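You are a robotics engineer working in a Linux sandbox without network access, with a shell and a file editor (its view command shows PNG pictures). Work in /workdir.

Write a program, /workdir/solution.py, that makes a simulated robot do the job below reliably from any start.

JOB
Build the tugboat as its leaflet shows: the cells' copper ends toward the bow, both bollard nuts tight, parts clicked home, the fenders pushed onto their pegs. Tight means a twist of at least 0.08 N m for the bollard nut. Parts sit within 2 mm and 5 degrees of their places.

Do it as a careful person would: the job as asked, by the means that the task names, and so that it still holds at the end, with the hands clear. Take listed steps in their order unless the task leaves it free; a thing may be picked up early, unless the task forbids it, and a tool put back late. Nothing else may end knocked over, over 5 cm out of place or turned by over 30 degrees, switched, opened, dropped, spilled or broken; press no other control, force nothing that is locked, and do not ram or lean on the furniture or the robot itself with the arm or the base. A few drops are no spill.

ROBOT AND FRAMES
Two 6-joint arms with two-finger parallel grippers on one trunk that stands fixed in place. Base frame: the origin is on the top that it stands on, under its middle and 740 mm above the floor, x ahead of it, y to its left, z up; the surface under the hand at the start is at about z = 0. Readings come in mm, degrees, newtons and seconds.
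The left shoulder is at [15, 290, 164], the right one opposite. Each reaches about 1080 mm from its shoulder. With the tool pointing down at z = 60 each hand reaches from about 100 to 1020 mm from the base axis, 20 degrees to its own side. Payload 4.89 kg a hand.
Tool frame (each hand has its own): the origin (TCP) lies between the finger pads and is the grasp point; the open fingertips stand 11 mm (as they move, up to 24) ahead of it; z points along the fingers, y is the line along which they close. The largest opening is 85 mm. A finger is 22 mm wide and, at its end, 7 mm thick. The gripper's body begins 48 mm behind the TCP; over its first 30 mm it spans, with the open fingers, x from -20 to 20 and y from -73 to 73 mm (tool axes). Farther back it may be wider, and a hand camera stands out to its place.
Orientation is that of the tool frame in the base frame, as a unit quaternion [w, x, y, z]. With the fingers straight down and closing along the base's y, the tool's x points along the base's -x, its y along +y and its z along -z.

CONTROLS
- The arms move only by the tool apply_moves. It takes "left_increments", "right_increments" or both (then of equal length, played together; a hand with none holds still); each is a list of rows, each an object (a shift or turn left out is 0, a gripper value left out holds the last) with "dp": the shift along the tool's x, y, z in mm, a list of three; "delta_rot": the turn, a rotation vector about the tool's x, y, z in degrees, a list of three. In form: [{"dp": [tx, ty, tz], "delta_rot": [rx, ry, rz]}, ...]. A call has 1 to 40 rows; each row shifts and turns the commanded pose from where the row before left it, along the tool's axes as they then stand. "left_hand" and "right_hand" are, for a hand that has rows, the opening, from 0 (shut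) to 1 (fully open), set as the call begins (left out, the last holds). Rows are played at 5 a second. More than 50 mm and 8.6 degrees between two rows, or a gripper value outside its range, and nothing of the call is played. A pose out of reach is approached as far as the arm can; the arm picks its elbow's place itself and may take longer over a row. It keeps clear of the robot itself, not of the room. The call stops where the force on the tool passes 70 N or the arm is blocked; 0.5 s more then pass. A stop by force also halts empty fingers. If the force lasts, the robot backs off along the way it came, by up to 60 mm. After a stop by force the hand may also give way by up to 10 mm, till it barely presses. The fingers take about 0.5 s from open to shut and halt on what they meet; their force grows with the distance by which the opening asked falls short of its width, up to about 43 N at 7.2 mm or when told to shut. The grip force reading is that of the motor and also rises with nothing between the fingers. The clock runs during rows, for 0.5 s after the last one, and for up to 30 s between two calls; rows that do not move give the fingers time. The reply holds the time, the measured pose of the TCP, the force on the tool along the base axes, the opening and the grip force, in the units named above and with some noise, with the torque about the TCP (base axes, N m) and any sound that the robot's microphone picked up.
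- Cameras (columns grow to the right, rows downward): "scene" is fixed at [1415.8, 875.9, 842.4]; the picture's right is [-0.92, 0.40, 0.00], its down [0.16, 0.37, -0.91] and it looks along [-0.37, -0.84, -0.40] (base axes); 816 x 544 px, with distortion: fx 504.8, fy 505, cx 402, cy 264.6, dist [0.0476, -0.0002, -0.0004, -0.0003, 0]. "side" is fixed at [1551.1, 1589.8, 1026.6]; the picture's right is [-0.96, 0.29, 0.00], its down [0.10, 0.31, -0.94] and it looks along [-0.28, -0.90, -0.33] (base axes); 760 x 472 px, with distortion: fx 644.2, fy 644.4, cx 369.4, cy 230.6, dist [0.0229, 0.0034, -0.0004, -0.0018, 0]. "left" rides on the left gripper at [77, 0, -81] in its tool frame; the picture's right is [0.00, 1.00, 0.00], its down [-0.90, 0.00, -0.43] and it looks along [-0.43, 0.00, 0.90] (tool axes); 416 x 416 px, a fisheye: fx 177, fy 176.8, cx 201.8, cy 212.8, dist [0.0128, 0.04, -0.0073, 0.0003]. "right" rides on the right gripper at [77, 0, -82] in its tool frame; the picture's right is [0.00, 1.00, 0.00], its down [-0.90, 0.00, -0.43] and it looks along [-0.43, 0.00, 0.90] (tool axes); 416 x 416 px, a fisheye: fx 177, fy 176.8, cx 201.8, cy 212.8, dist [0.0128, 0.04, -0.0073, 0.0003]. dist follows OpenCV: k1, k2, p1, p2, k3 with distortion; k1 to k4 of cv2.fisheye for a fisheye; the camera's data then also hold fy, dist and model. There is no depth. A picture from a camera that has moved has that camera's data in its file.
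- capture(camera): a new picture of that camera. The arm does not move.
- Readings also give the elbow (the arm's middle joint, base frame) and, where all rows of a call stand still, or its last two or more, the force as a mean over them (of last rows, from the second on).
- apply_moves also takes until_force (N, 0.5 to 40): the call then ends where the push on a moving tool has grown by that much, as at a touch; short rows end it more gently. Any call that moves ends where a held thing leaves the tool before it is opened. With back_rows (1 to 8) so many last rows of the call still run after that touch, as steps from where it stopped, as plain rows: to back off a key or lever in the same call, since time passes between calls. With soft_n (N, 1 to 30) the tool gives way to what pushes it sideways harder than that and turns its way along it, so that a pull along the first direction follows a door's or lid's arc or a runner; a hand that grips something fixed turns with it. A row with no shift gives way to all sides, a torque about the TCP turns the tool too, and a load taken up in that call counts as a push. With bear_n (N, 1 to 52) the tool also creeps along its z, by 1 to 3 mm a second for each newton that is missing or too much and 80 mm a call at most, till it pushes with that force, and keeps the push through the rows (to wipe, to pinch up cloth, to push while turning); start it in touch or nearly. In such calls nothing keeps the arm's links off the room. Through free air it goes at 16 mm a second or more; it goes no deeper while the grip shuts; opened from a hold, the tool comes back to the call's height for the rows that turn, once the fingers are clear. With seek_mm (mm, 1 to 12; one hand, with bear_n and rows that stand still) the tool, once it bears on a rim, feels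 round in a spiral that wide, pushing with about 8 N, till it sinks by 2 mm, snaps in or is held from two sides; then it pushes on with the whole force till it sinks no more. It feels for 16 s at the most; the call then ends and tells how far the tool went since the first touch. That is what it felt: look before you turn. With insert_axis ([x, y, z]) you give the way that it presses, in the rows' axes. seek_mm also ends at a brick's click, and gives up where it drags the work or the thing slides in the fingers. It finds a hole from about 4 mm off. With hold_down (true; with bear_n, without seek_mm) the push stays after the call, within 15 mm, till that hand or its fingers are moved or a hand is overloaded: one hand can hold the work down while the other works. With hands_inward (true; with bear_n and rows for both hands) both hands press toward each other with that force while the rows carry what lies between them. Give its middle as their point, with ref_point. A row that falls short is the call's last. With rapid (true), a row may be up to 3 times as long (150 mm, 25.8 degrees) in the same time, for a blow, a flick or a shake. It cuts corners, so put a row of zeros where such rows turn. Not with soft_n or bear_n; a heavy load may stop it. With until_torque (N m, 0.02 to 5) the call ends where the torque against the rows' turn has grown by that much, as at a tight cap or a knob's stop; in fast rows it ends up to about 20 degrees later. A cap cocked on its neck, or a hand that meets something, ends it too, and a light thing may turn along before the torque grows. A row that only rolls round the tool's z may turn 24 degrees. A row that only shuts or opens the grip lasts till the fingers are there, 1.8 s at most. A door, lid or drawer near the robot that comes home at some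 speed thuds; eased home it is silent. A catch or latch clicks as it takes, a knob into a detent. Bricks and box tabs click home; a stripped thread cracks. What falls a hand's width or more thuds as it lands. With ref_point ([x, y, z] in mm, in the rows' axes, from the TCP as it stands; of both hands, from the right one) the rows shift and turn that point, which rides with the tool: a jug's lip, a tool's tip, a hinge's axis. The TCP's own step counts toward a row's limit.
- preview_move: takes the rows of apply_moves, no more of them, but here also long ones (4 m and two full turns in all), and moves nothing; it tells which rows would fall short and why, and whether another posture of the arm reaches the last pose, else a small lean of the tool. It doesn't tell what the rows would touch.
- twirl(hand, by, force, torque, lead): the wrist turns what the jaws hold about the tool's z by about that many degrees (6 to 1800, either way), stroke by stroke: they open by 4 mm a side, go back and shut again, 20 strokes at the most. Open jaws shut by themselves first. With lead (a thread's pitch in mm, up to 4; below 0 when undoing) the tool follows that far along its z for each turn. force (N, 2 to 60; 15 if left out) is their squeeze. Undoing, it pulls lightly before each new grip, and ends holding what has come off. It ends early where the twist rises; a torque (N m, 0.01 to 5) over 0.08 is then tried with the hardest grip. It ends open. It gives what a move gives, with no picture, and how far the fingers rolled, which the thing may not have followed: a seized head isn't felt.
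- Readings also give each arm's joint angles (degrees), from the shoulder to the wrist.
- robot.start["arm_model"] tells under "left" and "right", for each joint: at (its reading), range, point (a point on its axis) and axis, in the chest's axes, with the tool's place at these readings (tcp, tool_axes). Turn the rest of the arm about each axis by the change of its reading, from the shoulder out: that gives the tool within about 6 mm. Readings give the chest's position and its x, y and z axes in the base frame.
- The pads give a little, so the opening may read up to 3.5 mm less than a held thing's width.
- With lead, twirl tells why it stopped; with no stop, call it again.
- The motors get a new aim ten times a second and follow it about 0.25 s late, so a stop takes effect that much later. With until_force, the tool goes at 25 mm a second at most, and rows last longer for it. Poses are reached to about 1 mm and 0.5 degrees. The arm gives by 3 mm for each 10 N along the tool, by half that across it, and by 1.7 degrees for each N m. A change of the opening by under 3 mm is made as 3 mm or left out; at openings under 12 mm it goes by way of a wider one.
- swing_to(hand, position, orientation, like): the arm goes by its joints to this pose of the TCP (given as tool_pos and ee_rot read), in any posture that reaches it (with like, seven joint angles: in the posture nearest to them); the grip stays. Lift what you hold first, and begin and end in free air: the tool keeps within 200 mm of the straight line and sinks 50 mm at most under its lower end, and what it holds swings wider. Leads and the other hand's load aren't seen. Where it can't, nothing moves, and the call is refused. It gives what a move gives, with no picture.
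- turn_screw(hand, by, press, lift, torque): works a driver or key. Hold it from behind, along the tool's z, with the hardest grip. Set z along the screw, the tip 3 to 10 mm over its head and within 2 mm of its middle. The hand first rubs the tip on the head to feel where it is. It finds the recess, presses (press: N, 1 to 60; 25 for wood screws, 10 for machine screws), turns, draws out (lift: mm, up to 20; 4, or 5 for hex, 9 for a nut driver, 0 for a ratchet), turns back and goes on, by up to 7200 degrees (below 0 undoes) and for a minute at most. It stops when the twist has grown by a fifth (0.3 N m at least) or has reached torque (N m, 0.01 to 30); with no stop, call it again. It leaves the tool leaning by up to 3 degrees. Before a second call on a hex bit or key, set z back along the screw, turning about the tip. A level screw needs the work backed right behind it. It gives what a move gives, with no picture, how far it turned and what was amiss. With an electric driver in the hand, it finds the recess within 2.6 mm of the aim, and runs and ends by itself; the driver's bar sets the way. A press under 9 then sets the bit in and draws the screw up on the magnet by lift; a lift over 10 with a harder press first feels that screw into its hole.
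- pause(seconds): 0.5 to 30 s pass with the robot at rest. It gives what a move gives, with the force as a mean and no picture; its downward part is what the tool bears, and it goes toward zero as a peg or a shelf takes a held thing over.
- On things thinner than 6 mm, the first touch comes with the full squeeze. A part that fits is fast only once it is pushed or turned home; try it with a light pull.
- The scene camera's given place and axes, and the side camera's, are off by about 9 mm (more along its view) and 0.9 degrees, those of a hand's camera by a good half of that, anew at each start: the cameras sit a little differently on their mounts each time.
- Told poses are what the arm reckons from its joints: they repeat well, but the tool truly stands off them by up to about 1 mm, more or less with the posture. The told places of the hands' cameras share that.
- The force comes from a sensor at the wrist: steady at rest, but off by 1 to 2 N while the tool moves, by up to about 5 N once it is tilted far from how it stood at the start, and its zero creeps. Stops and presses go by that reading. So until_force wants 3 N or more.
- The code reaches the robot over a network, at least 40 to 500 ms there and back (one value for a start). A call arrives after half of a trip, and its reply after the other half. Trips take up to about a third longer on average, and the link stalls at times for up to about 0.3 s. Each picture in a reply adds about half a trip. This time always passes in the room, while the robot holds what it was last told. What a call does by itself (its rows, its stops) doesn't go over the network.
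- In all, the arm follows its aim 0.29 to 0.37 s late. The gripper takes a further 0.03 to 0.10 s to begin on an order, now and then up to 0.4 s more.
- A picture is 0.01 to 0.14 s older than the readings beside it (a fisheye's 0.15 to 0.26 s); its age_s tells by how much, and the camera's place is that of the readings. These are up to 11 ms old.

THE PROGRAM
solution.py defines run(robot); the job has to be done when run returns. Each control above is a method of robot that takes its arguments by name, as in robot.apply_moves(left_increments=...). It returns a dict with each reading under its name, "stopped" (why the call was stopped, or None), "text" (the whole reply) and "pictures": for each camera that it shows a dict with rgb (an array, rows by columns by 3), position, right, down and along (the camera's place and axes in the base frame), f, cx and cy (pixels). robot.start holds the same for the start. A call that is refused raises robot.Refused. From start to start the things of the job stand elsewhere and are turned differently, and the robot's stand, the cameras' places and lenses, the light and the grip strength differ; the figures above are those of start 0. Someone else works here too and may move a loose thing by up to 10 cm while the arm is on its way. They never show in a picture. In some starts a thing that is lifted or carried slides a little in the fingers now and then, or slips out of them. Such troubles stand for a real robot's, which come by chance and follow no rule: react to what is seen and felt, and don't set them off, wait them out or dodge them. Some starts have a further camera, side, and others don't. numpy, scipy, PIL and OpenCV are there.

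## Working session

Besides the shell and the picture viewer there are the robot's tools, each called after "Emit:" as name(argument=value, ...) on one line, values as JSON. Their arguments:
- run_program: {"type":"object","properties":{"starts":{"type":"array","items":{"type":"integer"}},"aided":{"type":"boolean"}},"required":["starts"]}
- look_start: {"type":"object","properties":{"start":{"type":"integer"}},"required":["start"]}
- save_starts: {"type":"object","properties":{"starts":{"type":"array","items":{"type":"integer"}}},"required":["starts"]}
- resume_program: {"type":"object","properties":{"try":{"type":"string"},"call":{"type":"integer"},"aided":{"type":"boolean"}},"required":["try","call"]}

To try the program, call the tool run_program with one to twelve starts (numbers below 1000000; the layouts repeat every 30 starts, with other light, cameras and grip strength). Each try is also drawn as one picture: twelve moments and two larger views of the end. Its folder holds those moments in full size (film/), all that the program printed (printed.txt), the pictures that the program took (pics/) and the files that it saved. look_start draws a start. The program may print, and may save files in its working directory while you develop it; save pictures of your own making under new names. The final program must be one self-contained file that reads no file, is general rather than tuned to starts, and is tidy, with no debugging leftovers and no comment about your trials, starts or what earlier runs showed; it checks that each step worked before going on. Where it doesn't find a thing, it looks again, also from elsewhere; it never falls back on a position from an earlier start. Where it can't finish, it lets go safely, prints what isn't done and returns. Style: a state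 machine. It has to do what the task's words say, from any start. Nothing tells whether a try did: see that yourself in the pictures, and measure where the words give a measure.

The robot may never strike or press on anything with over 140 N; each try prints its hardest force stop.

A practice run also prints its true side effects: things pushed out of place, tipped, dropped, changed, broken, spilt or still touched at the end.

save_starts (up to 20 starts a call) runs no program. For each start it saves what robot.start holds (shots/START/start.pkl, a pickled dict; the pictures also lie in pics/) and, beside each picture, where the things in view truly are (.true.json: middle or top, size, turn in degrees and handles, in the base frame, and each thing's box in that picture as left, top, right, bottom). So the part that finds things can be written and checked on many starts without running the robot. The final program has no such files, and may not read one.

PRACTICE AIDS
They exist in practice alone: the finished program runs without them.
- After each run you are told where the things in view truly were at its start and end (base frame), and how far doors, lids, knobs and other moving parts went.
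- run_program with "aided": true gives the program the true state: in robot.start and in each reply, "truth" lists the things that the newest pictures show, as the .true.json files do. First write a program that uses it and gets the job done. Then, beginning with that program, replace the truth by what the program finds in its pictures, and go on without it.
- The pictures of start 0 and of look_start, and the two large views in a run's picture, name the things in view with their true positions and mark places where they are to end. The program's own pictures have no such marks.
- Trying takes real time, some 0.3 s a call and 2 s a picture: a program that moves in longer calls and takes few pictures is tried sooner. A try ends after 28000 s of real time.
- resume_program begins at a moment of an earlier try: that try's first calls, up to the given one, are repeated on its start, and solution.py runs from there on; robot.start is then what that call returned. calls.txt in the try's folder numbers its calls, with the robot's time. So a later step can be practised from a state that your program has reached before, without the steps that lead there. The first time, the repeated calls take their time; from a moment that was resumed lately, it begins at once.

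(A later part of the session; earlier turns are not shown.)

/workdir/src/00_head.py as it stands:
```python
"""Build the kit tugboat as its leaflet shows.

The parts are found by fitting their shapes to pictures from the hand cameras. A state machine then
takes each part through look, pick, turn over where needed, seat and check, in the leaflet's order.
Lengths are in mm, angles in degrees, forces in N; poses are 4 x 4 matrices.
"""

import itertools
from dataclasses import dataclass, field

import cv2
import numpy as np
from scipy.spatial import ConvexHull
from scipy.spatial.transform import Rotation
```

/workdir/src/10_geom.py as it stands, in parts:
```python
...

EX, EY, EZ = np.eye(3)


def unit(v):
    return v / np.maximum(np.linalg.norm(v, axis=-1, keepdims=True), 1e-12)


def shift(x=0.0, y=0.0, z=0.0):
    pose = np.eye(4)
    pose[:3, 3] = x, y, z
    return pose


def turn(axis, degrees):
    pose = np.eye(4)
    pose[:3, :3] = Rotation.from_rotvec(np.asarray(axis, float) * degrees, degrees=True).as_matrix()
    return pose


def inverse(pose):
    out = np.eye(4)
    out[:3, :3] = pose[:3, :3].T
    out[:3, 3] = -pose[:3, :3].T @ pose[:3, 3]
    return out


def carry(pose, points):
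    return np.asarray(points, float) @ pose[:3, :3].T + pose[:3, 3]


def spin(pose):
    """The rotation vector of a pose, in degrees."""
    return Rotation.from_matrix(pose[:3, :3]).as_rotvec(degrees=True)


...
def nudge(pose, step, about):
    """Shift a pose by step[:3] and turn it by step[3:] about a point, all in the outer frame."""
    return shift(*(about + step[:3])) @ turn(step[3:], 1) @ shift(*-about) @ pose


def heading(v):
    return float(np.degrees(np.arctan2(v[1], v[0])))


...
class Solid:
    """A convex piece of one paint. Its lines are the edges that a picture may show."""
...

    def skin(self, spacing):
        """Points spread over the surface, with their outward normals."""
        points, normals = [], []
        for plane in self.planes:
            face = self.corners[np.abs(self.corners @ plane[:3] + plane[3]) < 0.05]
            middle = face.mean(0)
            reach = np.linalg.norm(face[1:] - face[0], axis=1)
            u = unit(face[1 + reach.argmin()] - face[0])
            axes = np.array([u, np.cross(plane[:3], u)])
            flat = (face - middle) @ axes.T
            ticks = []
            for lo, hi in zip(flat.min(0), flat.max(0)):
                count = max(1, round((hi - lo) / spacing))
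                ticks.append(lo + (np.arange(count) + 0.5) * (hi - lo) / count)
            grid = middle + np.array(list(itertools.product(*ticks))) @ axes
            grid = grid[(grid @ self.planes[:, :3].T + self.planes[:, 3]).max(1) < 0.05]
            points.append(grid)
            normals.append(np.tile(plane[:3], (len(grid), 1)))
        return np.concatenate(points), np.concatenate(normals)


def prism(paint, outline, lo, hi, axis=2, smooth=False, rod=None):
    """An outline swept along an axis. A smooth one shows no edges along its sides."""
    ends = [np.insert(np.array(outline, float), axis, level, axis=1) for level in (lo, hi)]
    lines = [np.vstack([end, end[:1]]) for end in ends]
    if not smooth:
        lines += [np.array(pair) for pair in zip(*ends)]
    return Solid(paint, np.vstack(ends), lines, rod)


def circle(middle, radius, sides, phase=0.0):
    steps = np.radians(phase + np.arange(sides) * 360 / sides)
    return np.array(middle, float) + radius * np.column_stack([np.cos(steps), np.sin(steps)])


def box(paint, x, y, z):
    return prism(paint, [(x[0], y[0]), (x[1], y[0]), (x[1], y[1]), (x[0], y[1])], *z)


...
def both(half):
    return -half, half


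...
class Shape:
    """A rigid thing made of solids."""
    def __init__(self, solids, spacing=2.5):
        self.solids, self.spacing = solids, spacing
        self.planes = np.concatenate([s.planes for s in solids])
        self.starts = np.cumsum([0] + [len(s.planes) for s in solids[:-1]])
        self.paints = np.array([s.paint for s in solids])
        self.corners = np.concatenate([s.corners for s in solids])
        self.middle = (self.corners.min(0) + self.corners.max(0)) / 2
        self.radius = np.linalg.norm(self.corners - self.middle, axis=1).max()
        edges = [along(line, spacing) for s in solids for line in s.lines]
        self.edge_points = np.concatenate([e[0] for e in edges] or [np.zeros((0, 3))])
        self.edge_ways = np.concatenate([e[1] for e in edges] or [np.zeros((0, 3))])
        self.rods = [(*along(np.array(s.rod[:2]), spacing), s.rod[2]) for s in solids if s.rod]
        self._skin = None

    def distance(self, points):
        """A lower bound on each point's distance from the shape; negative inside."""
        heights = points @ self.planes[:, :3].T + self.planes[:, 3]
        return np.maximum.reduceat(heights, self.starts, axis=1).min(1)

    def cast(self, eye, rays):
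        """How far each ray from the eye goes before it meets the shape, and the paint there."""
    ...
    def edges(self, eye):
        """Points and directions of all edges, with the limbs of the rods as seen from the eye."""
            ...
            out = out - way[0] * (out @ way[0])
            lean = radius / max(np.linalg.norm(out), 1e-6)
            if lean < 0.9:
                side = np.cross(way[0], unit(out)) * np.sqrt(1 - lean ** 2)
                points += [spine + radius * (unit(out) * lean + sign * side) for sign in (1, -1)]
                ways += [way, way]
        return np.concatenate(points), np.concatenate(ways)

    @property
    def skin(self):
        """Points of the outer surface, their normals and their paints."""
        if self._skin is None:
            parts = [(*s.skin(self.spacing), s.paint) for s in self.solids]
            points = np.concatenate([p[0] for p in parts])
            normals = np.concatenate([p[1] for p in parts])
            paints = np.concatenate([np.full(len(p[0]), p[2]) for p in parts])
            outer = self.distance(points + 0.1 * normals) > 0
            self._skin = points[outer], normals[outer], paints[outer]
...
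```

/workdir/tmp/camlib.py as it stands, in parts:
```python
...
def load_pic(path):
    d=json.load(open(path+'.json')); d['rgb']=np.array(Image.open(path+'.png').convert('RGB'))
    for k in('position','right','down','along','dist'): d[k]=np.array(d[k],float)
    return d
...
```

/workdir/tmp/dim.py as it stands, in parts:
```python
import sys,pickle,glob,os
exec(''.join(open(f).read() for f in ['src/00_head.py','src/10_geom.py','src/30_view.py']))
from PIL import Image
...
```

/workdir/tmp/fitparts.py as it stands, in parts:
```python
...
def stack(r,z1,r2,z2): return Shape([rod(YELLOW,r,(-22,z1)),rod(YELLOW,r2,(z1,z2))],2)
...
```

View /workdir/tmp/a.png

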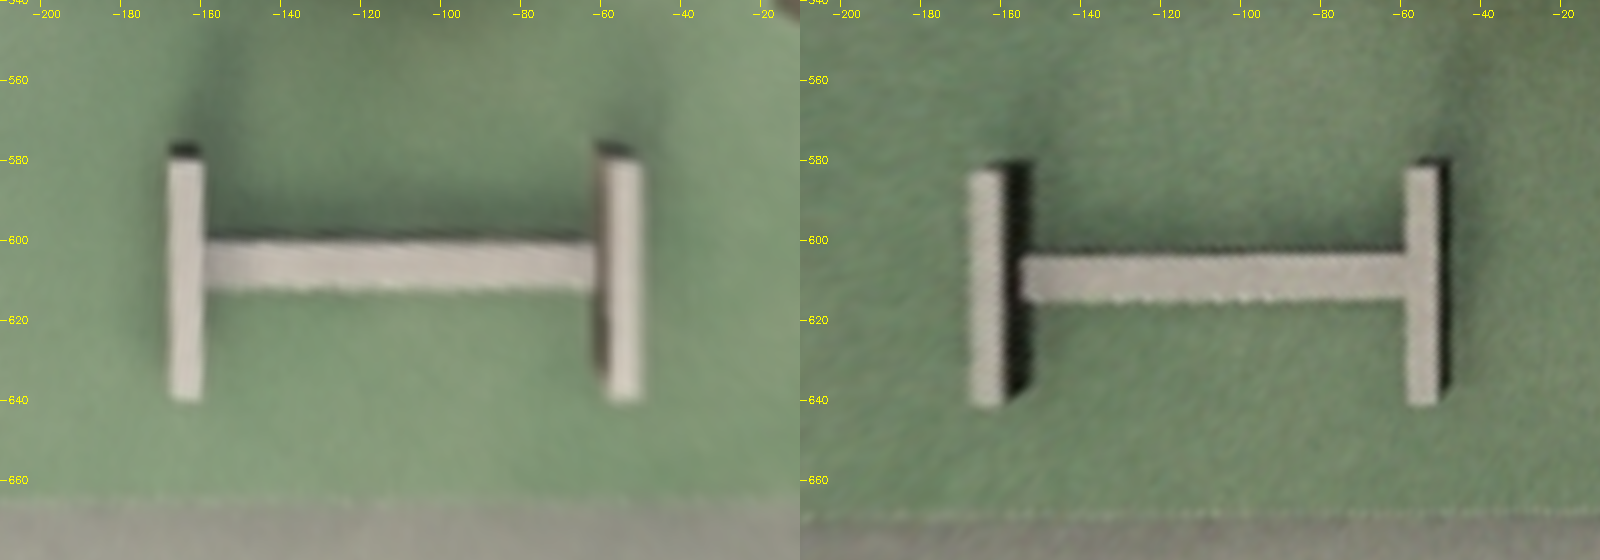

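View /workdir/tmp/b.png

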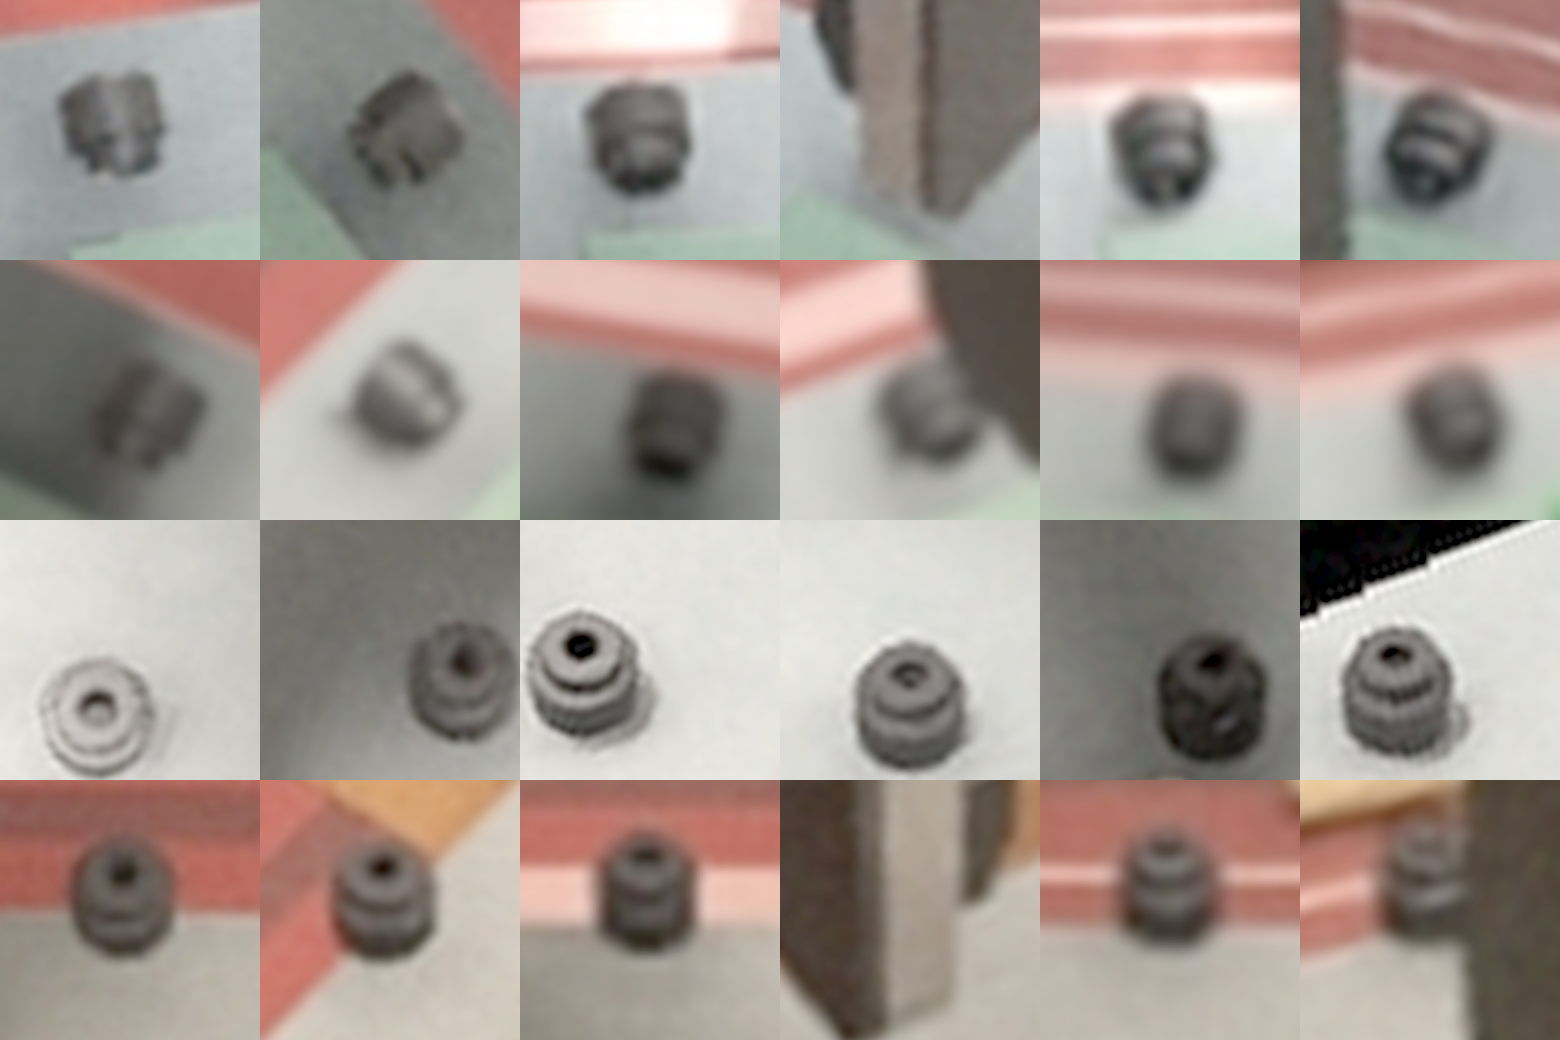

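```bash
cd /workdir; python - <<'E'
s=open('src/10_geom.py').read()
a=s.index('    def skin(self, spacing):'); b=s.index('def prism(')
s=s[:a]+'''    def moved(self, pose):
        rod = self.rod and (*carry(pose, self.rod[:2]), self.rod[2])
        return Solid(self.paint, carry(pose, self.corners), [carry(pose, l) for l in self.lines], rod)

    def skin(self, spacing):
        """Rows of a point of the surface, its outward normal, the area it stands for, its paint."""
        rows = []
        for plane in self.planes:
            face = self.corners[np.abs(self.corners @ plane[:3] + plane[3]) < 0.05]
            reach = np.linalg.norm(face[1:] - face[0], axis=1)
            u = unit(face[1 + reach.argmin()] - face[0])
            axes = np.array([u, np.cross(plane[:3], u)])
            flat = (face - face[0]) @ axes.T
            sizes = np.ptp(flat, axis=0)
            counts = np.maximum(1, np.round(sizes / spacing))
            ticks = [lo + (np.arange(n) + 0.5) * size / n for lo, size, n in zip(flat.min(0), sizes, counts)]
            grid = face[0] + np.array(list(itertools.product(*ticks))) @ axes
            grid = grid[(grid @ self.planes[:, :3].T + self.planes[:, 3]).max(1) < 0.05]
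            rest = [*plane[:3], np.prod(sizes / counts), self.paint]
            rows.append(np.hstack([grid, np.tile(rest, (len(grid), 1))]))
        return np.concatenate(rows)


'''+s[b:]
a=s.index('    @property\n    def skin(self):'); 
s=s[:a]+'''    @functools.cached_property
    def skin(self):
        """The rows of Solid.skin for the outer surface."""
        rows = np.concatenate([s.skin(1.5 * self.spacing) for s in self.solids])
        return rows[self.distance(rows[:, :3] + 0.1 * rows[:, 3:6]) > 0]

    @functools.cached_property
    def cloud(self):
        """Points all over the outside, to check for room."""
        return np.concatenate([self.skin[:, :3], self.edge_points, self.corners])

'''
s=s.replace("        self._skin = None\n","")
s=s.replace('''EX, EY, EZ = np.eye(3)
''','''EX, EY, EZ = np.eye(3)
(MAT, BENCH, WHITE, BLACK, YELLOW, RED, GREEN, COPPER, TAN, STEEL, BLUE, CREAM, GREY, ANY,
 NOTHING) = range(15)
''')
open('src/10_geom.py','w').write(s)
s=open('src/00_head.py').read().replace('import itertools','import functools\nimport itertools')
open('src/00_head.py','w').write(s)
E
cat > src/20_kit.py <<'E'

# ---------------------------------------------------------------------------------------------
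# The shapes of the hand and the kit. The boat's x points to the bow, its y to port.
# ---------------------------------------------------------------------------------------------

WIDEST = 85.0
MAT_TOP = 9.0
MAT_HALF = np.array([155.0, 320.0])
LEAFLET_HALF, LEAFLET_BACK, LEAFLET_TOP = 220.0, 178.0, 256.0
DECK_LINE = np.array([
    (-120, 3), (-118.5, 10), (-115.5, 19.7), (-110.5, 29), (-103.5, 36.4), (-94.5, 41.5),
    (-83.5, 45.4), (-69.5, 47.4), (-50, 48), (30, 47.6), (50.5, 44.6), (65.5, 40.5), (80.5, 33.8),
    (95.5, 24.3), (107.5, 13.9), (114, 6.5), (116.5, 1.5)])
FLOOR, RIM, DECK_TOP, CABIN_TOP = 6.0, 42.0, 47.0, 77.0
STUDS = (94.0, -102.0)
PEGS, PEG_LEVEL, PEG_END = (15.0, -45.0), 27.0, 62.0


def tip_lead(opening):
    """How far the fingertips stand ahead of the TCP at an opening."""
    return np.sqrt(57.5 ** 2 - (opening / 2 - 5.7) ** 2) - 33


@functools.lru_cache(maxsize=None)
def gripper(opening, margin=0.0):
    """The hand in the tool's frame, at a whole number of mm of opening."""
    tip, pad, m = tip_lead(opening), opening / 2, margin
    finger = [(pad - m, tip + m), (pad + 7.5 + m, tip + m), (pad + 11.5 + m, tip - 10),
              (pad + 12 + m, tip - 38), (pad - m, tip - 38)]
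    links = [(pad + 1 - m, tip - 38), (pad + 13 + m, tip - 36), (pad + 33 + m, tip - 45),
             (70, -94), (7, -94), (7, -76)]
    solids = [box(BLACK, both(21 + m), both(38 + m), (-104, -48 + m)),
              rod(BLACK, 39 + m, (-205, -96)),
              box(BLACK, (-55, -28), both(19), (-122, -80))]
    for side in (1, -1):
        solids += [prism(BLACK, np.array(finger) * (side, 1), *both(11 + m), axis=0),
                   prism(BLACK, np.array(links) * (side, 1), *both(20 + m), axis=0)]
    if not margin:
        camera = [(36, -128), (36, -116), (62, -92), (86, -81), (102, -107), (76, -120)]
        solids.append(prism(BLACK, camera, -16, 16, axis=1))
    return Shape(solids, 4.0)


def deck_outline(stern=0.0, bow=0.0, side=0.0):
    """The boat's outline, drawn in by so much at its stern, bow and sides."""
    x, y = np.vstack([DECK_LINE, DECK_LINE[::-1] * (1, -1)]).T
    return np.column_stack([x * (1 - np.where(x < 0, stern, bow) / 120), y * (1 - side / 48)])


def wall(paint, loops, shown):
    """A closed wall through loops of (outline, level); the first so many loops show as edges."""
    loops = [np.insert(outline, 2, level, axis=1) for outline, level in loops]
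    pieces = [[loop[[k - 1, k]] for loop in loops] for k in range(len(loops[0]))]
    return [Solid(paint, np.vstack(piece), piece[:shown]) for piece in pieces]


def hull_solids(decked):
    outer, inner, floor = deck_outline(), deck_outline(4, 6, 4), deck_outline(10.6, 10.6, 8.1)
    solids = [rod(STEEL, 2.5, (RIM, 58), (x, 0)) for x in STUDS]
    solids += [rod(BLUE, 5, span, (x, PEG_LEVEL), axis=1)
               for x in PEGS for span in ((44, PEG_END), (-PEG_END, -44))]
    if decked:
        corners = [np.insert(outer, 2, RIM, axis=1), np.insert(floor, 2, 0, axis=1)]
        return solids + [Solid(BLUE, np.vstack(corners))]
    solids += wall(BLUE, [(outer, RIM), (inner, RIM), (floor, FLOOR + 0.1),
                          ((outer + 2 * floor) / 3, FLOOR)], 3)
    solids += [Solid(BLUE, prism(BLUE, floor, 0, FLOOR).corners)]
    solids += [rod(BLUE, 5, (FLOOR, RIM), (x, 0)) for x in STUDS]
    for x in (34, 66):
        rings = [circle((x, 0), radius, 12) for radius in (10.6, 13.1)]
        solids += wall(BLUE, [(ring, level) for level in (13, FLOOR) for ring in rings], 2)
    solids += [box(BLUE, x, y, (FLOOR, 13.6)) for x, y in (
        ((-84, -81), both(13.3)), ((-55, -52), both(13.3)),
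        ((-84, -52), (10.3, 13.3)), ((-84, -52), (-13.3, -10.3)))]
    solids += [box(BLACK, x, both(26), (FLOOR, top))
               for x, top in (((-46.6, -43.9), 22.8), ((-43.9, 7.6), 12.2), ((7.6, 10.7), 22.8))]
    return solids + [box(ANY, (x - 2.4, x + 2.4), (y - 1.5, y + 1.5), (12.2, 18.8))
                     for x in (-37, 1) for y in (-24, -6, 6, 24)]


def mat_shape():
    """The mat, seen from the middle of its top, with the rests that are fixed on it."""
    solids = [box(MAT, *map(both, MAT_HALF), (-MAT_TOP, 0)),
              box(GREY, (-122, -48), (-276, -176), (0, 10)),
              box(GREY, (5, 75), (-268, -232), (0, 4)),
              rod(GREY, 14, (0, 4), (65, 268)), rod(GREY, 8, (4, 13.5), (65, 268)),
              rod(ANY, 3.5, (4, 13.6), (65, 268)),
              box(GREY, (84, 96), both(51), (0, 3))]
    solids += [box(GREY, (x - 1.3, x + 1.3), (-268, -232), (4, 6.5)) for x in (9, 26, 54, 71)]
    solids += [box(GREY, (60, 120), (y - 4, y + 4), (0, 10)) for y in (-55, 55)]
    return Shape(solids, 5.0)


def octagon(a, b, cut):
    quarter = np.array([(a, b - cut), (a - cut, b)])
    half = np.vstack([quarter, quarter[::-1] * (-1, 1)])
    return np.vstack([half, -half])


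@dataclass(eq=False)
class Kind:
    """A sort of part.

    Its z is up on the boat; a round one is the same all round that axis. `downs` are the directions
    of its frame that may point down where it lies, the likely ones first. `twins` are the turns that
    leave it looking the same.
    """
    name: str
    shape: Shape
    downs: list
    count: int = 1
    round: bool = False
    twins: tuple = ()


UPRIGHT, UPENDED = (0, 0, -1), (0, 0, 1)
OVER, ABOUT = turn(EX, 180), turn(EZ, 180)

HULL = Kind("hull", Shape(hull_solids(False), 3.0), [UPRIGHT])
WORKMAT = Kind("mat", mat_shape(), [UPRIGHT])
LEAFLET = Kind("leaflet", Shape([prism(ANY, [(0, 0), (-LEAFLET_BACK, LEAFLET_TOP), (-LEAFLET_BACK, 0)],
                                       *both(LEAFLET_HALF), axis=1)], 12.0), [UPRIGHT])
SLUG = Kind("slug", Shape([rod(STEEL, 10, both(11))]), [UPRIGHT, (1, 0, 0)], 2, True, (OVER,))
CELL = Kind("cell", Shape([rod(GREEN, 7, (-25, 11)), rod(COPPER, 7, (11, 24)), rod(ANY, 2.5, (24, 25))]),
            [(1, 0, 0)], 2, True)
MOTOR = Kind("motor", Shape([
    rod(RED, 3.1, (-18, -10), axis=0), rod(ANY, 1, (-10, -6), axis=0),
    prism(STEEL, octagon(10, 8, 2), -6, 13.6, axis=0),
    prism(CREAM, octagon(9.5, 7.5, 1), 13.6, 18, axis=0)], 2.0),
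    [UPRIGHT, (0, 1, 0), (1, 0, 0)], twins=(OVER,))
DECK = Kind("deck", Shape([
    prism(TAN, deck_outline(), 0, 5, smooth=True), box(TAN, (-26, 50), both(24), (5, 14)),
    box(TAN, (-64, -52), both(8), (5, 9))] + [rod(ANY, 3, (-0.1, 5.1), (x, 0)) for x in STUDS], 3.5),
    [UPRIGHT])
NUT = Kind("nut", Shape([rod(BLACK, 9.5, (-2, 8.5)), rod(BLACK, 7, (-8.5, -2)),
                         rod(ANY, 2.5, (-8.6, -2))], 2.0), [UPRIGHT, UPENDED, (1, 0, -0.1)], 2, True)
WINCH = Kind("winch", Shape([
    box(GREEN, both(10), both(15), (-12.5, -4)), rod(TAN, 6.4, both(12), (0, 4), axis=1),
    box(GREEN, both(8.7), (12, 15), (-4, 12.5)), box(GREEN, both(8.7), (-15, -12), (-4, 12.5)),
    box(ANY, both(6.5), both(8.5), (-12.6, -12))], 2.0),
    [UPRIGHT, (1, 0, 0.07), UPENDED, (0, 1, 0)], twins=(ABOUT,))
CABIN = Kind("cabin", Shape([
    box(WHITE, both(42), both(28), (-20, 10.3)), box(WHITE, (4, 34), both(17), (10.3, 15.5)),
    rod(WHITE, 7.5, (10.3, 19.5), (-25, 0))]
    + [rod(BLACK, 5, both(28.2), (x, -1.5), axis=1) for x in (-24, 0, 24)], 3.0),
    [UPRIGHT, (0, 1, 0), (0, -1, 0)])
STACK = Kind("smokestack", Shape([rod(YELLOW, 13, (-22, 16)), rod(YELLOW, 7.6, (16, 22)),
                                  rod(ANY, 8, (-22.1, -20))]), [UPRIGHT, (1, 0, 0)], round=True)
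WHEELHOUSE = Kind("wheelhouse", Shape([
    box(WHITE, both(19), both(21), (-17, 12.5)), box(WHITE, both(10), both(10), (12.5, 17)),
    box(BLACK, (-4, 14), both(21.2), (-1.5, 10.5))]
    + [box(BLACK, (18, 19.2), (y - 4.8, y + 4.8), (-1.5, 10.5)) for y in (-12, 0, 12)]),
    [UPRIGHT, (0, 1, 0), (0, -1, 0), (1, 0, 0), (-1, 0, 0)])
RING = Kind("stack ring", Shape([rod(BLACK, 13, both(5.7)), rod(ANY, 8.1, both(5.8))], 2.0),
            [UPRIGHT, (1, 0, 0)], round=True, twins=(OVER,))
ROOF = Kind("roof", Shape([box(RED, both(23), both(23), (0, 9.3)), rod(RED, 6.5, (9.3, 17.5)),
                           rod(ANY, 3.3, (9.3, 17.6))]),
            [UPRIGHT, (0.45, 0, 1)], twins=tuple(turn(EZ, 90 * k) for k in (1, 2, 3)))
MAST = Kind("mast", Shape([rod(WHITE, 3, (-33, -7)), rod(YELLOW, 7, both(7)), rod(WHITE, 2, (7, 22))], 2.0),
            [(1, 0, -0.15), (1, 0, 0)], round=True)
FENDER = Kind("fender", Shape([rod(BLACK, 14, both(3.5)), rod(BLACK, 12, both(5.5)),
                               rod(ANY, 5.5, both(5.6))], 2.0),
              [(1, 0, 0), UPRIGHT], 4, True, (OVER,))
PARTS = (DECK, CABIN, WHEELHOUSE, ROOF, STACK, FENDER, CELL, WINCH, MAST, MOTOR, RING, NUT, SLUG)

E
cat > tmp/lib.py <<'E'
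import sys,pickle,glob,os,time
SRC=sorted(glob.glob('/workdir/src/*.py'))
exec(compile(''.join(open(f).read() for f in SRC),'solution','exec'))
from PIL import Image
np.set_printoptions(suppress=True,precision=2,linewidth=160)
def sheet(ims,cols,path):
    ims=list(ims)
    while len(ims)%cols: ims.append(np.zeros_like(ims[0]))
    Image.fromarray(np.vstack([np.hstack(ims[i:i+cols]) for i in range(0,len(ims),cols)])).save(path)
E
python - <<'E'
exec(open('/workdir/tmp/lib.py').read())
for k in (HULL,WORKMAT,LEAFLET)+PARTS:
    t=time.time();print(k.name,len(k.shape.planes),len(k.shape.edge_points),len(k.shape.skin),round(time.time()-t,2))
print(len(gripper(40).planes),len(gripper(40).cloud))
E
```

```text
hull 782 1485 6168 0.2
mat 114 1424 7466 0.02
leaflet 5 235 1126 0.0
deck 84 530 1560 0.01
cabin 84 418 951 0.01
wheelhouse 36 478 571 0.0
roof 42 212 416 0.0
smokestack 54 144 264 0.01
fender 54 198 280 0.01
cell 54 84 245 0.01
winch 42 364 498 0.0
mast 54 74 345 0.01
motor 56 256 342 0.01
stack ring 36 134 266 0.0
nut 54 120 166 0.01
slug 18 50 138 0.0
68 3599
```

```bash
cd /workdir; cat > src/30_view.py <<'E'

# ---------------------------------------------------------------------------------------------
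# Pictures, and fitting shapes to them
# ---------------------------------------------------------------------------------------------

# How the paints look under neutral light. A colour is given by its redness, its yellowness and its
# brightness against the surroundings; a paint by a few clusters: share, middle and spread.
LOOKS = {
}
MAT_TINT = np.array([0.92, 1.14, 0.94])
COLOUR_AXES = (np.linspace(-1.5, 2.0, 141), np.linspace(-1.6, 1.3, 88), np.linspace(-1.8, 1.2, 16))


@functools.lru_cache(maxsize=None)
def paint_odds():
    """For each paint and colour, how much the colour speaks for the paint (a log ratio)."""
    grid = np.stack(np.meshgrid(*COLOUR_AXES, indexing="ij"), -1).reshape(-1, 3).astype(np.float32)
    density = np.full((NOTHING + 1, len(grid)), 1e-3, np.float32)
    for paint, clusters in LOOKS.items():
        for share, middle, spread in clusters:
            far = (((grid - middle) / spread) ** 2).sum(1)
            density[paint] += share / np.prod(spread) * (1 + far / 6) ** -4.5
    usual = 0.35 * (density[MAT] + density[BENCH]) + 0.025 * density[WHITE:ANY].sum(0)
    odds = np.log(density / usual + 0.1)
    odds[ANY:] = 0
    return np.minimum(odds, 2.5)


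def sample(image, uv):
    """Bilinear values of an image at any array of pixel places."""
    flat = np.asarray(uv, np.float32).reshape(-1, 2)
    count = len(flat)
    rows = np.resize(flat, (count // 1024 + 1, 1024, 2)) if count else np.zeros((1, 1, 2), np.float32)
    values = cv2.remap(image, rows, None, cv2.INTER_LINEAR, borderMode=cv2.BORDER_REPLICATE)
    return values.reshape(-1, *image.shape[2:])[:count].reshape(*np.shape(uv)[:-1], *image.shape[2:])


def sureness(strength):
    return strength ** 2 / (strength ** 2 + 0.07 ** 2)


@dataclass(eq=False)
class Camera:
    """What has been learnt about a hand camera: how it sits on its mount, and its colour cast."""
    mount: np.ndarray = field(default_factory=lambda: np.eye(4))
    cast: np.ndarray = field(default_factory=lambda: np.ones(3))


class View:
    """A picture from a hand camera, with the place it was taken from."""

    FIELD = 63.0
    WAYS = 8

    def __init__(self, picture, camera, tool, opening):
        self.rgb = np.asarray(picture["rgb"], np.uint8)
        self.focal = np.array([picture["f"], picture["fy"]])
        self.centre = np.array([picture["cx"], picture["cy"]])
        self.bend = np.array(picture["dist"], float)
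        self.told = shift(*picture["position"])
        axes = np.column_stack([picture[key] for key in ("right", "down", "along")])
        self.told[:3, :3] = Rotation.from_matrix(axes).as_matrix()
        self.camera, self.tool, self.opening = camera, tool, round(min(opening, WIDEST))
        self.smooth = cv2.GaussianBlur(self.rgb.astype(np.float32), (0, 0), 0.6)
        self.level = cv2.GaussianBlur(self.smooth.mean(2), (0, 0), 2.0) + 25

    @property
    def pose(self):
        return self.told @ self.camera.mount

    @property
    def eye(self):
        return self.pose[:3, 3]

    def _bent(self, theta):
        k, t2 = self.bend, theta * theta
        return theta * (1 + t2 * (k[0] + t2 * (k[1] + t2 * (k[2] + t2 * k[3]))))

    def pixels(self, points):
        pose = self.pose
        local = (points - pose[:3, 3]) @ pose[:3, :3]
        out = np.maximum(np.hypot(local[..., 0], local[..., 1]), 1e-9)
        scale = self._bent(np.minimum(np.arctan2(out, local[..., 2]), 1.6)) / out
        return local[..., :2] * scale[..., None] * self.focal + self.centre

    def flow(self, points):
        """The pixels of points, and how these move with each axis of space."""
        uv = self.pixels(points + np.vstack([np.zeros(3), 0.2 * np.eye(3)])[:, None])
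        return uv[0], ((uv[1:] - uv[0]) / 0.2).transpose(1, 2, 0)

    def shows(self, points):
        """Which points lie in the lens's field and are not behind the gripper."""
        pose = self.pose
        inside = unit(points - pose[:3, 3]) @ pose[:3, 2] > np.cos(np.radians(self.FIELD))
        inside[inside] = ~hidden(points[inside], pose[:3, 3], [(gripper(self.opening, 0.5), self.tool)])
        return inside

    def features(self):
        """Redness, yellowness and brightness against the surroundings, for each pixel."""
        whiteness = np.clip((self.smooth.min(2, keepdims=True) - 215) / 35, 0, 1)
        rgb = self.smooth / (self.camera.cast.astype(np.float32) ** (1 - whiteness))
        grey = rgb.mean(2) + 8
        small = cv2.resize(np.minimum(grey, 255).astype(np.uint8), None, fx=0.25, fy=0.25)
        around = cv2.resize(cv2.medianBlur(small, 15), grey.shape[::-1])
        red, green, blue = rgb.transpose(2, 0, 1)
        return (red - green) / grey, ((red + green) / 2 - blue) / grey, np.log(grey / np.maximum(around, 8))

    @functools.cached_property
    def colours(self):
        """Each pixel's column in the table of paint_odds."""
        index = 0
        for values, axis in zip(self.features(), COLOUR_AXES):
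            cell = np.clip(np.rint((values - axis[0]) / (axis[1] - axis[0])), 0, len(axis) - 1)
            index = index * len(axis) + cell.astype(np.int32)
        return index.ravel()

    @functools.cached_property
    def ridges(self):
        """For each of a few directions and each pixel, how surely an edge is crossed there."""
        du, dv = (cv2.Sobel(self.smooth, cv2.CV_32F, *d, scale=0.125) for d in ((1, 0), (0, 1)))
        uu, uv, vv = ((a * b).sum(2) for a, b in ((du, du), (du, dv), (dv, dv)))
        maps = []
        for c, s in circle((0, 0), 1, 2 * self.WAYS)[:self.WAYS].astype(np.float32):
            over = np.maximum(c * c * uu + 2 * c * s * uv + s * s * vv, 0)
            steep = np.sqrt(over) - 0.8 * np.sqrt(np.maximum(uu + vv - over, 0))
            maps.append((255 * sureness(np.maximum(steep, 0) / self.level)).astype(np.uint8).ravel())
        return np.array(maps)

    def cells(self, uv):
        """Flat indices of the nearest pixels."""
        rows, columns = self.level.shape
        whole = (uv + 0.5).astype(np.int32)
        return np.clip(whole[..., 1], 0, rows - 1) * columns + np.clip(whole[..., 0], 0, columns - 1)

    def find_edges(self, uv, across, reach):
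        """How far along its normal the picture's edge lies from each pixel, and how sure that is."""
        steps = np.arange(-reach - 1.5, reach + 1.6, 0.5)
        places = uv[:, None] + across[:, None] * steps[:, None]
        beside = np.column_stack([across[:, 1], -across[:, 0]])[:, None]
        left, middle, right = (sample(self.smooth, places + k * beside) for k in (-1, 0, 1))
        profile = (left + 2 * middle + right) / 4
        over = np.linalg.norm(profile[:, 4:] - profile[:, :-4], axis=-1) / 2
        steep = np.maximum(over - 0.3 * np.linalg.norm(right - left, axis=-1)[:, 2:-2], 0)
        peak = (steep[:, 1:-1] >= steep[:, :-2]) & (steep[:, 1:-1] > steep[:, 2:])
        strength = steep[:, 1:-1] / sample(self.level, uv)[:, None]
        merit = peak * np.sqrt(strength) * np.exp(-0.5 * (steps[3:-3] / (0.7 * reach)) ** 2)
        best, rows = merit.argmax(1), np.arange(len(uv))
        before, at, after = (steep[rows, best + k] for k in range(3))
        fine = 0.5 * (before - after) / np.minimum(before - 2 * at + after, -1e-6)
        return steps[best + 3] + 0.5 * np.clip(fine, -1, 1), peak[rows, best] * sureness(strength[rows, best])


def hidden(points, eye, others):
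    """Which points are behind one of the other (shape, pose) pairs."""
    behind = np.zeros(len(points), bool)
    gaps = np.linalg.norm(points - eye, axis=1)
    rays = (points - eye) / gaps[:, None]
    for shape, pose in others:
        middle = carry(pose, shape.middle) - eye
        near = (middle @ middle - (rays @ middle) ** 2 < shape.radius ** 2) & ~behind
        if near.any():
            depth, _ = shape.cast(carry(inverse(pose), eye), rays[near] @ pose[:3, :3])
            behind[near] = depth < gaps[near] - 1.5
    return behind


class Outline:
    """The edge points of a placed shape that a view shows."""

    def __init__(self, shape, pose, view, others=()):
        eye = carry(inverse(pose), view.eye)
        points, ways = shape.edges(eye)
        beside = np.cross(ways, unit(points - eye))
        both_sides = points + 0.45 * unit(beside) * np.array([1, -1])[:, None, None]
        depth, paints = (a.reshape(2, -1) for a in shape.cast(eye, unit(both_sides.reshape(-1, 3) - eye)))
        seen = depth.max(0) > np.linalg.norm(points - eye, axis=1) - 0.7
        seen &= np.linalg.norm(beside, axis=1) > 0.25
        world = carry(pose, points[seen])
        seen[seen] = view.shows(world) & ~hidden(world, view.eye, others)
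        self.index = np.flatnonzero(seen)
        self.points = carry(pose, points[seen])
        self.uv, self.flow = view.flow(self.points)
        way = np.einsum("nij,nj->ni", self.flow, ways[seen] @ pose[:3, :3].T)
        self.length = np.linalg.norm(way, axis=1) * shape.spacing
        self.across = unit(way[:, ::-1] * (1, -1))
        self.contrast = paints[0, seen] != paints[1, seen]

    def equations(self, view, reach, about):
        """Rows, pixel errors and weights that tie a small motion about a point to the picture."""
        error, sure = view.find_edges(self.uv, self.across, reach)
        gradient = np.einsum("ni,nij->nj", self.across, self.flow)
        rows = np.hstack([gradient, np.radians(np.cross(self.points - about, gradient))])
        return rows, error, sure * np.where(self.contrast, 1.0, 0.35) / (1 + (error / (0.3 * reach)) ** 2)


def displaced(uv, flow, levers, steps):
    """The pixels of points after each of many small motions."""
    motion = np.concatenate([flow, np.radians(np.cross(levers[:, None], flow))], axis=2)
    moves = steps.astype(np.float32) @ motion.reshape(-1, 6).T.astype(np.float32)
    return uv.astype(np.float32) + moves.reshape(len(steps), -1, 2)


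def scores(shape, pose, views, steps=np.zeros((1, 6)), others=()):
    """How well the pictures bear out a shape after each small step, and the most they could."""
    about = carry(pose, shape.middle)
    total, most = np.zeros(len(steps)), 0.0
    for view in views:
        edge = Outline(shape, pose, view, others)
        cells = view.cells(displaced(edge.uv, edge.flow, edge.points - about, steps))
        way = np.rint(np.arctan2(edge.across[:, 1], edge.across[:, 0]) / np.pi * view.WAYS).astype(int)
        weight, bar = edge.length * np.where(edge.contrast, 1, 0.5), np.where(edge.contrast, 0.4, 0.25)
        total += (view.ridges[way % view.WAYS, cells] / np.float32(255) - bar) @ weight
        most += (1 - bar) @ weight

        eye = carry(inverse(pose), view.eye)
        skin = shape.skin[((eye - shape.skin[:, :3]) * shape.skin[:, 3:6]).sum(1) > 0]
        thinning = 1 + len(skin) // 400
        skin = skin[::thinning]
        points = carry(pose, skin[:, :3])
        seen = view.shows(points) & ~hidden(points, view.eye, [(shape, pose), *others])
        skin, points = skin[seen], points[seen]
        uv, flow = view.flow(points)
        normals = skin[:, 3:6] @ pose[:3, :3].T
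        pixels = np.abs((np.cross(flow[:, 0], flow[:, 1]) * normals).sum(1)) * skin[:, 6] * thinning
        cells = view.cells(displaced(uv, flow, points - about, steps))
        total += 0.1 * paint_odds()[skin[:, 7].astype(int), view.colours[cells]] @ pixels
        most += 0.15 * pixels[skin[:, 7] != ANY].sum()
    return total, most


def fit(shape, pose, views, slack, others=(), reaches=(2.5, 2, 1.5), axes=np.eye(3)):
    """Draw a pose onto the pictures' edges. Slack is how far it may go along and about the axes."""
    frame = np.kron(np.eye(2), axes)
    prior = frame @ np.diag(3 / np.square(slack)) @ frame.T
    gone = np.zeros(6)
    for reach in reaches:
        about = carry(pose, shape.middle)
        normal, pull = prior.copy(), -prior @ gone
        for view in views:
            rows, error, weight = Outline(shape, pose, view, others).equations(view, reach, about)
            normal += (rows.T * weight) @ rows
            pull += rows.T @ (weight * error)
        step = np.linalg.solve(normal, pull)
        pose, gone = nudge(pose, step, about), gone + step
    return pose


def calibrate(shape, pose, views):
    """Correct a camera's mount from its views of a standing thing, and return that thing's pose."""
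    camera = views[0].camera
    prior = np.diag(3 / np.square([20, 20, 0.3, 0.02, 0.02, 10, 6, 6, 6, 1, 1, 1]))
    gone = np.zeros(12)
    for reach in (8, 6, 5, 4, 3, 2.5, 2, 1.5, 1.5):
        about = carry(pose, shape.middle)
        normal, pull = prior.copy(), -prior @ gone
        for view in views:
            outline = Outline(shape, pose, view)
            rows, error, weight = outline.equations(view, reach, about)
            from_eye = rows[:, 3:] + np.radians(np.cross(about - view.eye, rows[:, :3]))
            rows = np.hstack([rows, -rows[:, :3] @ view.pose[:3, :3], -from_eye @ view.pose[:3, :3]])
            normal += (rows.T * weight) @ rows
            pull += rows.T @ (weight * error)
        step = np.linalg.solve(normal, pull)
        pose, gone = nudge(pose, step[:6], about), gone + step
        camera.mount = camera.mount @ nudge(np.eye(4), step[6:], np.zeros(3))
    return pose

E
cat >> tmp/lib.py <<'E'
def load(pat,cam):
    V=[]
    for f in sorted(glob.glob(pat)):
        p=pickle.load(open(f,'rb'));T=shift(*p['tool'][0]);T[:3,:3]=p['tool'][1]
        v=View(p,cam,T,p['width']);v.name=f;v.truth=p.get('truth');V.append(v)
    return V
def crop(v,Tg,span,n,items=(),g=1.0,text=None):
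    Tg=np.array(Tg,float);a=unit(Tg-v.eye);r=v.pose[:3,0]-a*(a@v.pose[:3,0])
    r=unit(r);d=np.cross(a,r);s=span/n
    jj,ii=np.meshgrid(np.arange(n)-n/2,np.arange(n)-n/2)
    uv=v.pixels(Tg+jj[...,None]*r*s+ii[...,None]*d*s).astype(np.float32)
    im=cv2.remap(v.rgb,uv,None,cv2.INTER_CUBIC);im=(255*(im/255)**g).astype(np.uint8).copy()
    for sh,T in items:
        o=Outline(sh,T,v);W=o.points-v.eye
        W=W*((np.linalg.norm(Tg-v.eye))/(W@a))[:,None]+v.eye-Tg
        for (x,y),c in zip(np.column_stack([W@r,W@d])/s+n/2,o.contrast):
            if abs(x)<3000 and abs(y)<3000: cv2.circle(im,(int(x*8),int(y*8)),7,(255,0,255) if c else (0,255,255),-1,cv2.LINE_AA,3)
    if text: cv2.putText(im,text,(2,12),0,0.42,(255,255,0),1,cv2.LINE_AA)
    return im
def overlay(v,items,k=2):
    im=cv2.resize(v.rgb,None,fx=k,fy=k,interpolation=cv2.INTER_CUBIC)
    for sh,T in items:
        o=Outline(sh,T,v)
        for (x,y),c in zip((o.uv+.5)*k-.5,o.contrast): cv2.circle(im,(int(x*8),int(y*8)),5,(255,0,255) if c else (0,255,255),-1,cv2.LINE_AA,3)
    return im
def named(truth,n): return [t for t in truth if n in t['name']]
E
cat > tmp/a.py <<'E'
exec(open('tmp/lib.py').read())
out={}
for s in(1,6,7,9,15,17):
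    for h in 'lr':
        cam=Camera();V=load(f'runs/005_start{s}/c{h}*.pkl',cam)
        d=[t for v in V for t in named(v.truth,'deck')][0]['centre']
        H=shift(d[0]-152,d[1],9)@turn(EZ,90);t=time.time()
        P=calibrate(HULL.shape,H,V);m=cam.mount.copy()
        es=[]
        for v in V:
            r,e,w=Outline(HULL.shape,P,v).equations(v,1.5,P[:3,3]);es.append((abs(e)*w).sum()/w.sum())
        c2=Camera()
        V2=load(f'runs/005_start{s}/c{h}[0135].pkl',c2);calibrate(HULL.shape,H,V2)
        print(s,h,'dH',P[:3,3]-H[:3,3],round(heading(P[:3,0]),2),'mount',m[:3,3],spin(m),'4view',c2.mount[:3,3]-m[:3,3],'res',np.round(es,2),round(time.time()-t,1))
        out[s,h]=(m,P)
pickle.dump(out,open('tmp/mounts.pkl','wb'))
E
python tmp/a.py
```

```text
1 l dH [-0.35  0.52 -0.04] 90.03 mount [ 0.34 -0.12  0.13] [-0.05 -0.26 -0.56] 4view [ 0.12 -0.14 -0.01] res [0.24 0.28 0.25 0.27 0.28 0.28 0.29] 3.4
1 r dH [-0.23 -0.41  0.22] 90.05 mount [ 1.69 -2.18 -4.36] [ 0.    0.14 -0.79] 4view [ 0.12 -0.17 -0.03] res [0.22 0.23 0.22 0.24 0.25 0.24 0.3 ] 3.2
6 l dH [-0.14 -0.16  0.02] 88.84 mount [-4.25  0.55 -0.5 ] [0.26 1.65 1.07] 4view [ 0.98 -0.77  0.27] res [0.32 0.47 0.42 0.4  0.44 0.48 0.48] 3.1
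6 r dH [0.23 0.67 0.18] 89.93 mount [-1.17  5.95 -3.73] [-0.3   0.32  0.15] 4view [ 0.78 -0.28  0.11] res [0.32 0.3  0.27 0.27 0.33 0.29 0.33] 3.2
7 l dH [-0.39  0.52  0.02] 89.31 mount [-1.23 -0.78 -7.95] [-0.21 -0.21  0.44] 4view [1.25 3.88 1.13] res [0.33 0.65 0.48 0.3  0.31 0.36 0.47] 3.3
7 r dH [0.48 0.25 0.23] 90.03 mount [-3.11  3.6  -1.45] [-0.06 -0.06 -0.43] 4view [ 0.58 -0.78 -0.31] res [0.28 0.34 0.27 0.33 0.31 0.27 0.29] 3.3
9 l dH [-0.13 -0.27  0.13] 90.06 mount [-2.75 -2.75  3.28] [ 0.13  0.24 -0.03] 4view [ 1.15  1.02 -0.28] res [0.24 0.26 0.27 0.26 0.29 0.28 0.28] 3.3
9 r dH [ 0.17 -0.22  0.12] 89.84 mount [ 2.77 -1.7   3.9 ] [-0.12  0.08 -0.11] 4view [-2.58  2.3  -1.49] res [0.24 0.3  0.23 0.27 0.24 0.23 0.28] 3.3
15 l dH [-0.2   0.75  0.02] 89.71 mount [-0.69 -3.92 -0.15] [-0.72 -0.21  0.09] 4view [-0.85 -2.06 -1.72] res [0.44 0.37 0.47 0.47 0.41 0.46 0.56] 3.4
15 r dH [-0.19  1.1   0.34] 89.78 mount [0.3  3.   0.83] [ 0.12  0.17 -0.37] 4view [ 0.11 -0.6  -0.11] res [0.26 0.29 0.3  0.27 0.29 0.28 0.35] 3.2
17 l dH [-0.65  0.34 -0.07] 90.0 mount [ 1.72  3.71 -7.07] [ 0.01  0.36 -0.21] 4view [-0.07 -0.5  -0.11] res [0.28 0.27 0.27 0.3  0.31 0.29 0.4 ] 3.2
17 r dH [-0.08 -1.4   0.  ] 90.24 mount [-1.81 -1.64 -6.23] [ 0.31  0.21 -0.17] 4view [-0.58  0.59  0.37] res [0.31 0.26 0.41 0.31 0.46 0.25 0.35] 3.3
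```

```bash
cd /workdir; cat > tmp/col1.py <<'E'
exec(open('tmp/lib.py').read())
M=pickle.load(open('tmp/mounts.pkl','rb'))
KN={'slug':SLUG,'deck':DECK,'fender':FENDER,'motor':MOTOR,'cell':CELL,'nut':NUT,'cabin':CABIN,'winch':WINCH,'wheelhouse':WHEELHOUSE,'smokestack':STACK}
def tpose(t):
    k=KN[t['name'].split()[-1]];c=np.array(t['centre'])
    if k is CELL: return k,shift(*c)@turn(EZ,t['yaw'])@turn(EY,90)
    if k is FENDER: return k,shift(*c)@turn(EY,90)
    if t['tilt']>2: return k,None
    return k,shift(*c)@turn(EZ,t['yaw'])@shift(z=-7 if k is DECK else 0)
sets=[]
for s,h in((1,'l'),(1,'r'),(6,'r'),(7,'r'),(9,'l'),(9,'r'),(15,'r'),(17,'l')):
    cam=Camera(M[s,h][0]);V=load(f'runs/005_start{s}/[cs]{h}*.pkl',cam)
    tr={(t['name'],tuple(t['centre'])):t for v in V for t in v.truth}.values()
    d=named(tr,'deck')[0]['centre']
    items=[(HULL,M[s,h][1])]+[x for x in map(tpose,tr) if x[1] is not None]
    sets.append((V,items,shift(d[0]-90,d[1],9)))
m=np.load('tmp/m13.npy');cam=Camera(shift(*m[:3])@turn(m[3:],1));V=load('runs/004_start13/*.pkl',cam)
tr={(t['name'],tuple(t['centre'])):t for v in V for t in (v.truth or [])}.values()
items=[(HULL,shift(458.2,-10.5,9.8)@turn(EZ,90))]+[(k,shift(.7,-.5,.7)@p) for k,p in map(tpose,tr) if p is not None]
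items+=[(MOTOR,shift(371.7,-351.5,10.5)@turn(EZ,8)@turn(EX,90)),(WINCH,shift(633.7,261.5,19.7)@turn(EZ,-76)@turn(EY,94)),(STACK,shift(650.7,344.5,13.7)@turn(EZ,-175)@turn(EY,90)),(ROOF,shift(526,281.6,9.8)@turn(EZ,45)),(MAST,shift(552.1,144,16.9)@turn([66.6,71.33,-68.88],1)),(RING,shift(675,195,15)),(SLUG,shift(508.7,-353.5,10.7)@turn(EZ,172)@turn(EY,90))]
sets.append((V[::2],items,shift(520.7,-10.5,9.8)))
S={p:[] for p in range(ANY)}
for V,items,mat in sets:
    its=[(k.shape,fit(k.shape,p,V[:13] if len(V)<14 else V,[1,1,.5,.01,.01,2])) if k is not HULL else (k.shape,p) for k,p in items];tints=[];bt=[]
    for v in V:
        g=np.array([(x,y,0) for x in range(-150,151,8) for y in range(-315,316,8)],float);P=carry(mat,g)
        P=P[v.shows(P)&~hidden(P,v.eye,its)];c=sample(v.smooth,v.pixels(P));c=c[c.max(1)<250]
        tint=np.median(c/c.mean(1,keepdims=True),0);tints.append(tint);v.camera.cast=tint/MAT_TINT
        F=np.dstack(v.features())
        B=carry(mat,np.array([(x,y,-9) for x in range(-170,185,8) for y in list(range(-480,-335,8))+list(range(335,480,8))],float));B=B[v.shows(B)&~hidden(B,v.eye,its)]
        if len(B): S[BENCH].append(sample(F,v.pixels(B))[::5]);c=sample(v.smooth,v.pixels(B));bt.append(np.median(c/c.mean(1,keepdims=True),0))
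        al=its+[(WORKMAT.shape,mat)]
        for sh,T in al:
            e=carry(inverse(T),v.eye);sk=sh.skin[(unit(e-sh.skin[:,:3])*sh.skin[:,3:6]).sum(1)>0.3]
            if len(sk)>600: sk=sk[np.random.choice(len(sk),600,False)]
            P=carry(T,sk[:,:3]);ok=v.shows(P)&~hidden(P,v.eye,al)&(np.linalg.norm(P-v.eye,axis=1)<330)
            f=sample(F,v.pixels(P[ok]))
            for p in np.unique(sk[ok,7]).astype(int):
                if p<ANY: S[p].append(f[sk[ok,7]==p])
    print(V[0].name[5:18],'mat',np.mean(tints,0),np.std(tints,0)*10,'bench',np.mean(bt,0))
S={p:np.concatenate(v) for p,v in S.items() if v};pickle.dump(S,open('tmp/colours.pkl','wb'))
E
python tmp/col1.py; cat > tmp/col2.py <<'E'
import pickle,numpy as np,cv2
from PIL import Image
S=pickle.load(open('tmp/colours.pkl','rb'));N='MAT BENCH WHITE BLACK YELLOW RED GREEN COPPER TAN STEEL BLUE CREAM GREY'.split()
ims=[]
for p,f in S.items():
    r=1.7 if N[p] in('YELLOW','RED','GREEN','COPPER','BLUE','TAN') else 0.6
    a=np.histogram2d(f[:,1],f[:,0],110,[[-r,r],[-r,r]])[0][::-1];b=np.histogram2d(f[:,2],f[:,0],110,[[-2,2],[-r,r]])[0][::-1]
    im=np.vstack([(np.log1p(x)/np.log1p(x.max())*255) for x in(a,b)]).astype(np.uint8);im=cv2.applyColorMap(cv2.resize(im,None,fx=2,fy=2,interpolation=0),cv2.COLORMAP_HOT)[...,::-1].copy()
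    for y in(110,330): cv2.line(im,(0,y),(220,y),(0,90,255))
    cv2.line(im,(110,0),(110,440),(0,90,255));cv2.rectangle(im,(0,0),(219,439),(90,90,90));cv2.putText(im,f'{N[p]} {len(f)} r{r}',(2,14),0,0.5,(0,255,0));ims.append(im)
while len(ims)%7: ims.append(ims[0]*0)
Image.fromarray(np.vstack([np.hstack(ims[i:i+7]) for i in range(0,len(ims),7)])).save('tmp/a.png')
E
python tmp/col2.py
```

```text
005_start1/cl mat [0.99 1.11 0.9 ] [0.04 0.05 0.04] bench [1.06 1.02 0.92]
005_start1/cr mat [0.99 1.11 0.91] [0.03 0.05 0.03] bench [1.04 1.02 0.94]
005_start6/cr mat [0.98 1.1  0.92] [0.04 0.07 0.02] bench [1.03 1.01 0.96]
005_start7/cr mat [0.91 1.12 0.98] [0.05 0.05 0.03] bench [0.97 1.02 1.01]
005_start9/cl mat [1.03 1.11 0.87] [0.03 0.05 0.03] bench [1.08 1.02 0.91]
005_start9/cr mat [0.99 1.11 0.9 ] [0.03 0.05 0.02] bench [1.04 1.01 0.94]
005_start15/c mat [0.93 1.11 0.96] [0.05 0.05 0.01] bench [0.97 1.02 1.  ]
005_start17/c mat [0.97 1.11 0.92] [0.03 0.04 0.02] bench [1.01 1.02 0.96]
004_start13/c mat [0.88 1.13 0.99] [0.04 0.07 0.07] bench [0.93 1.04 1.04]
```

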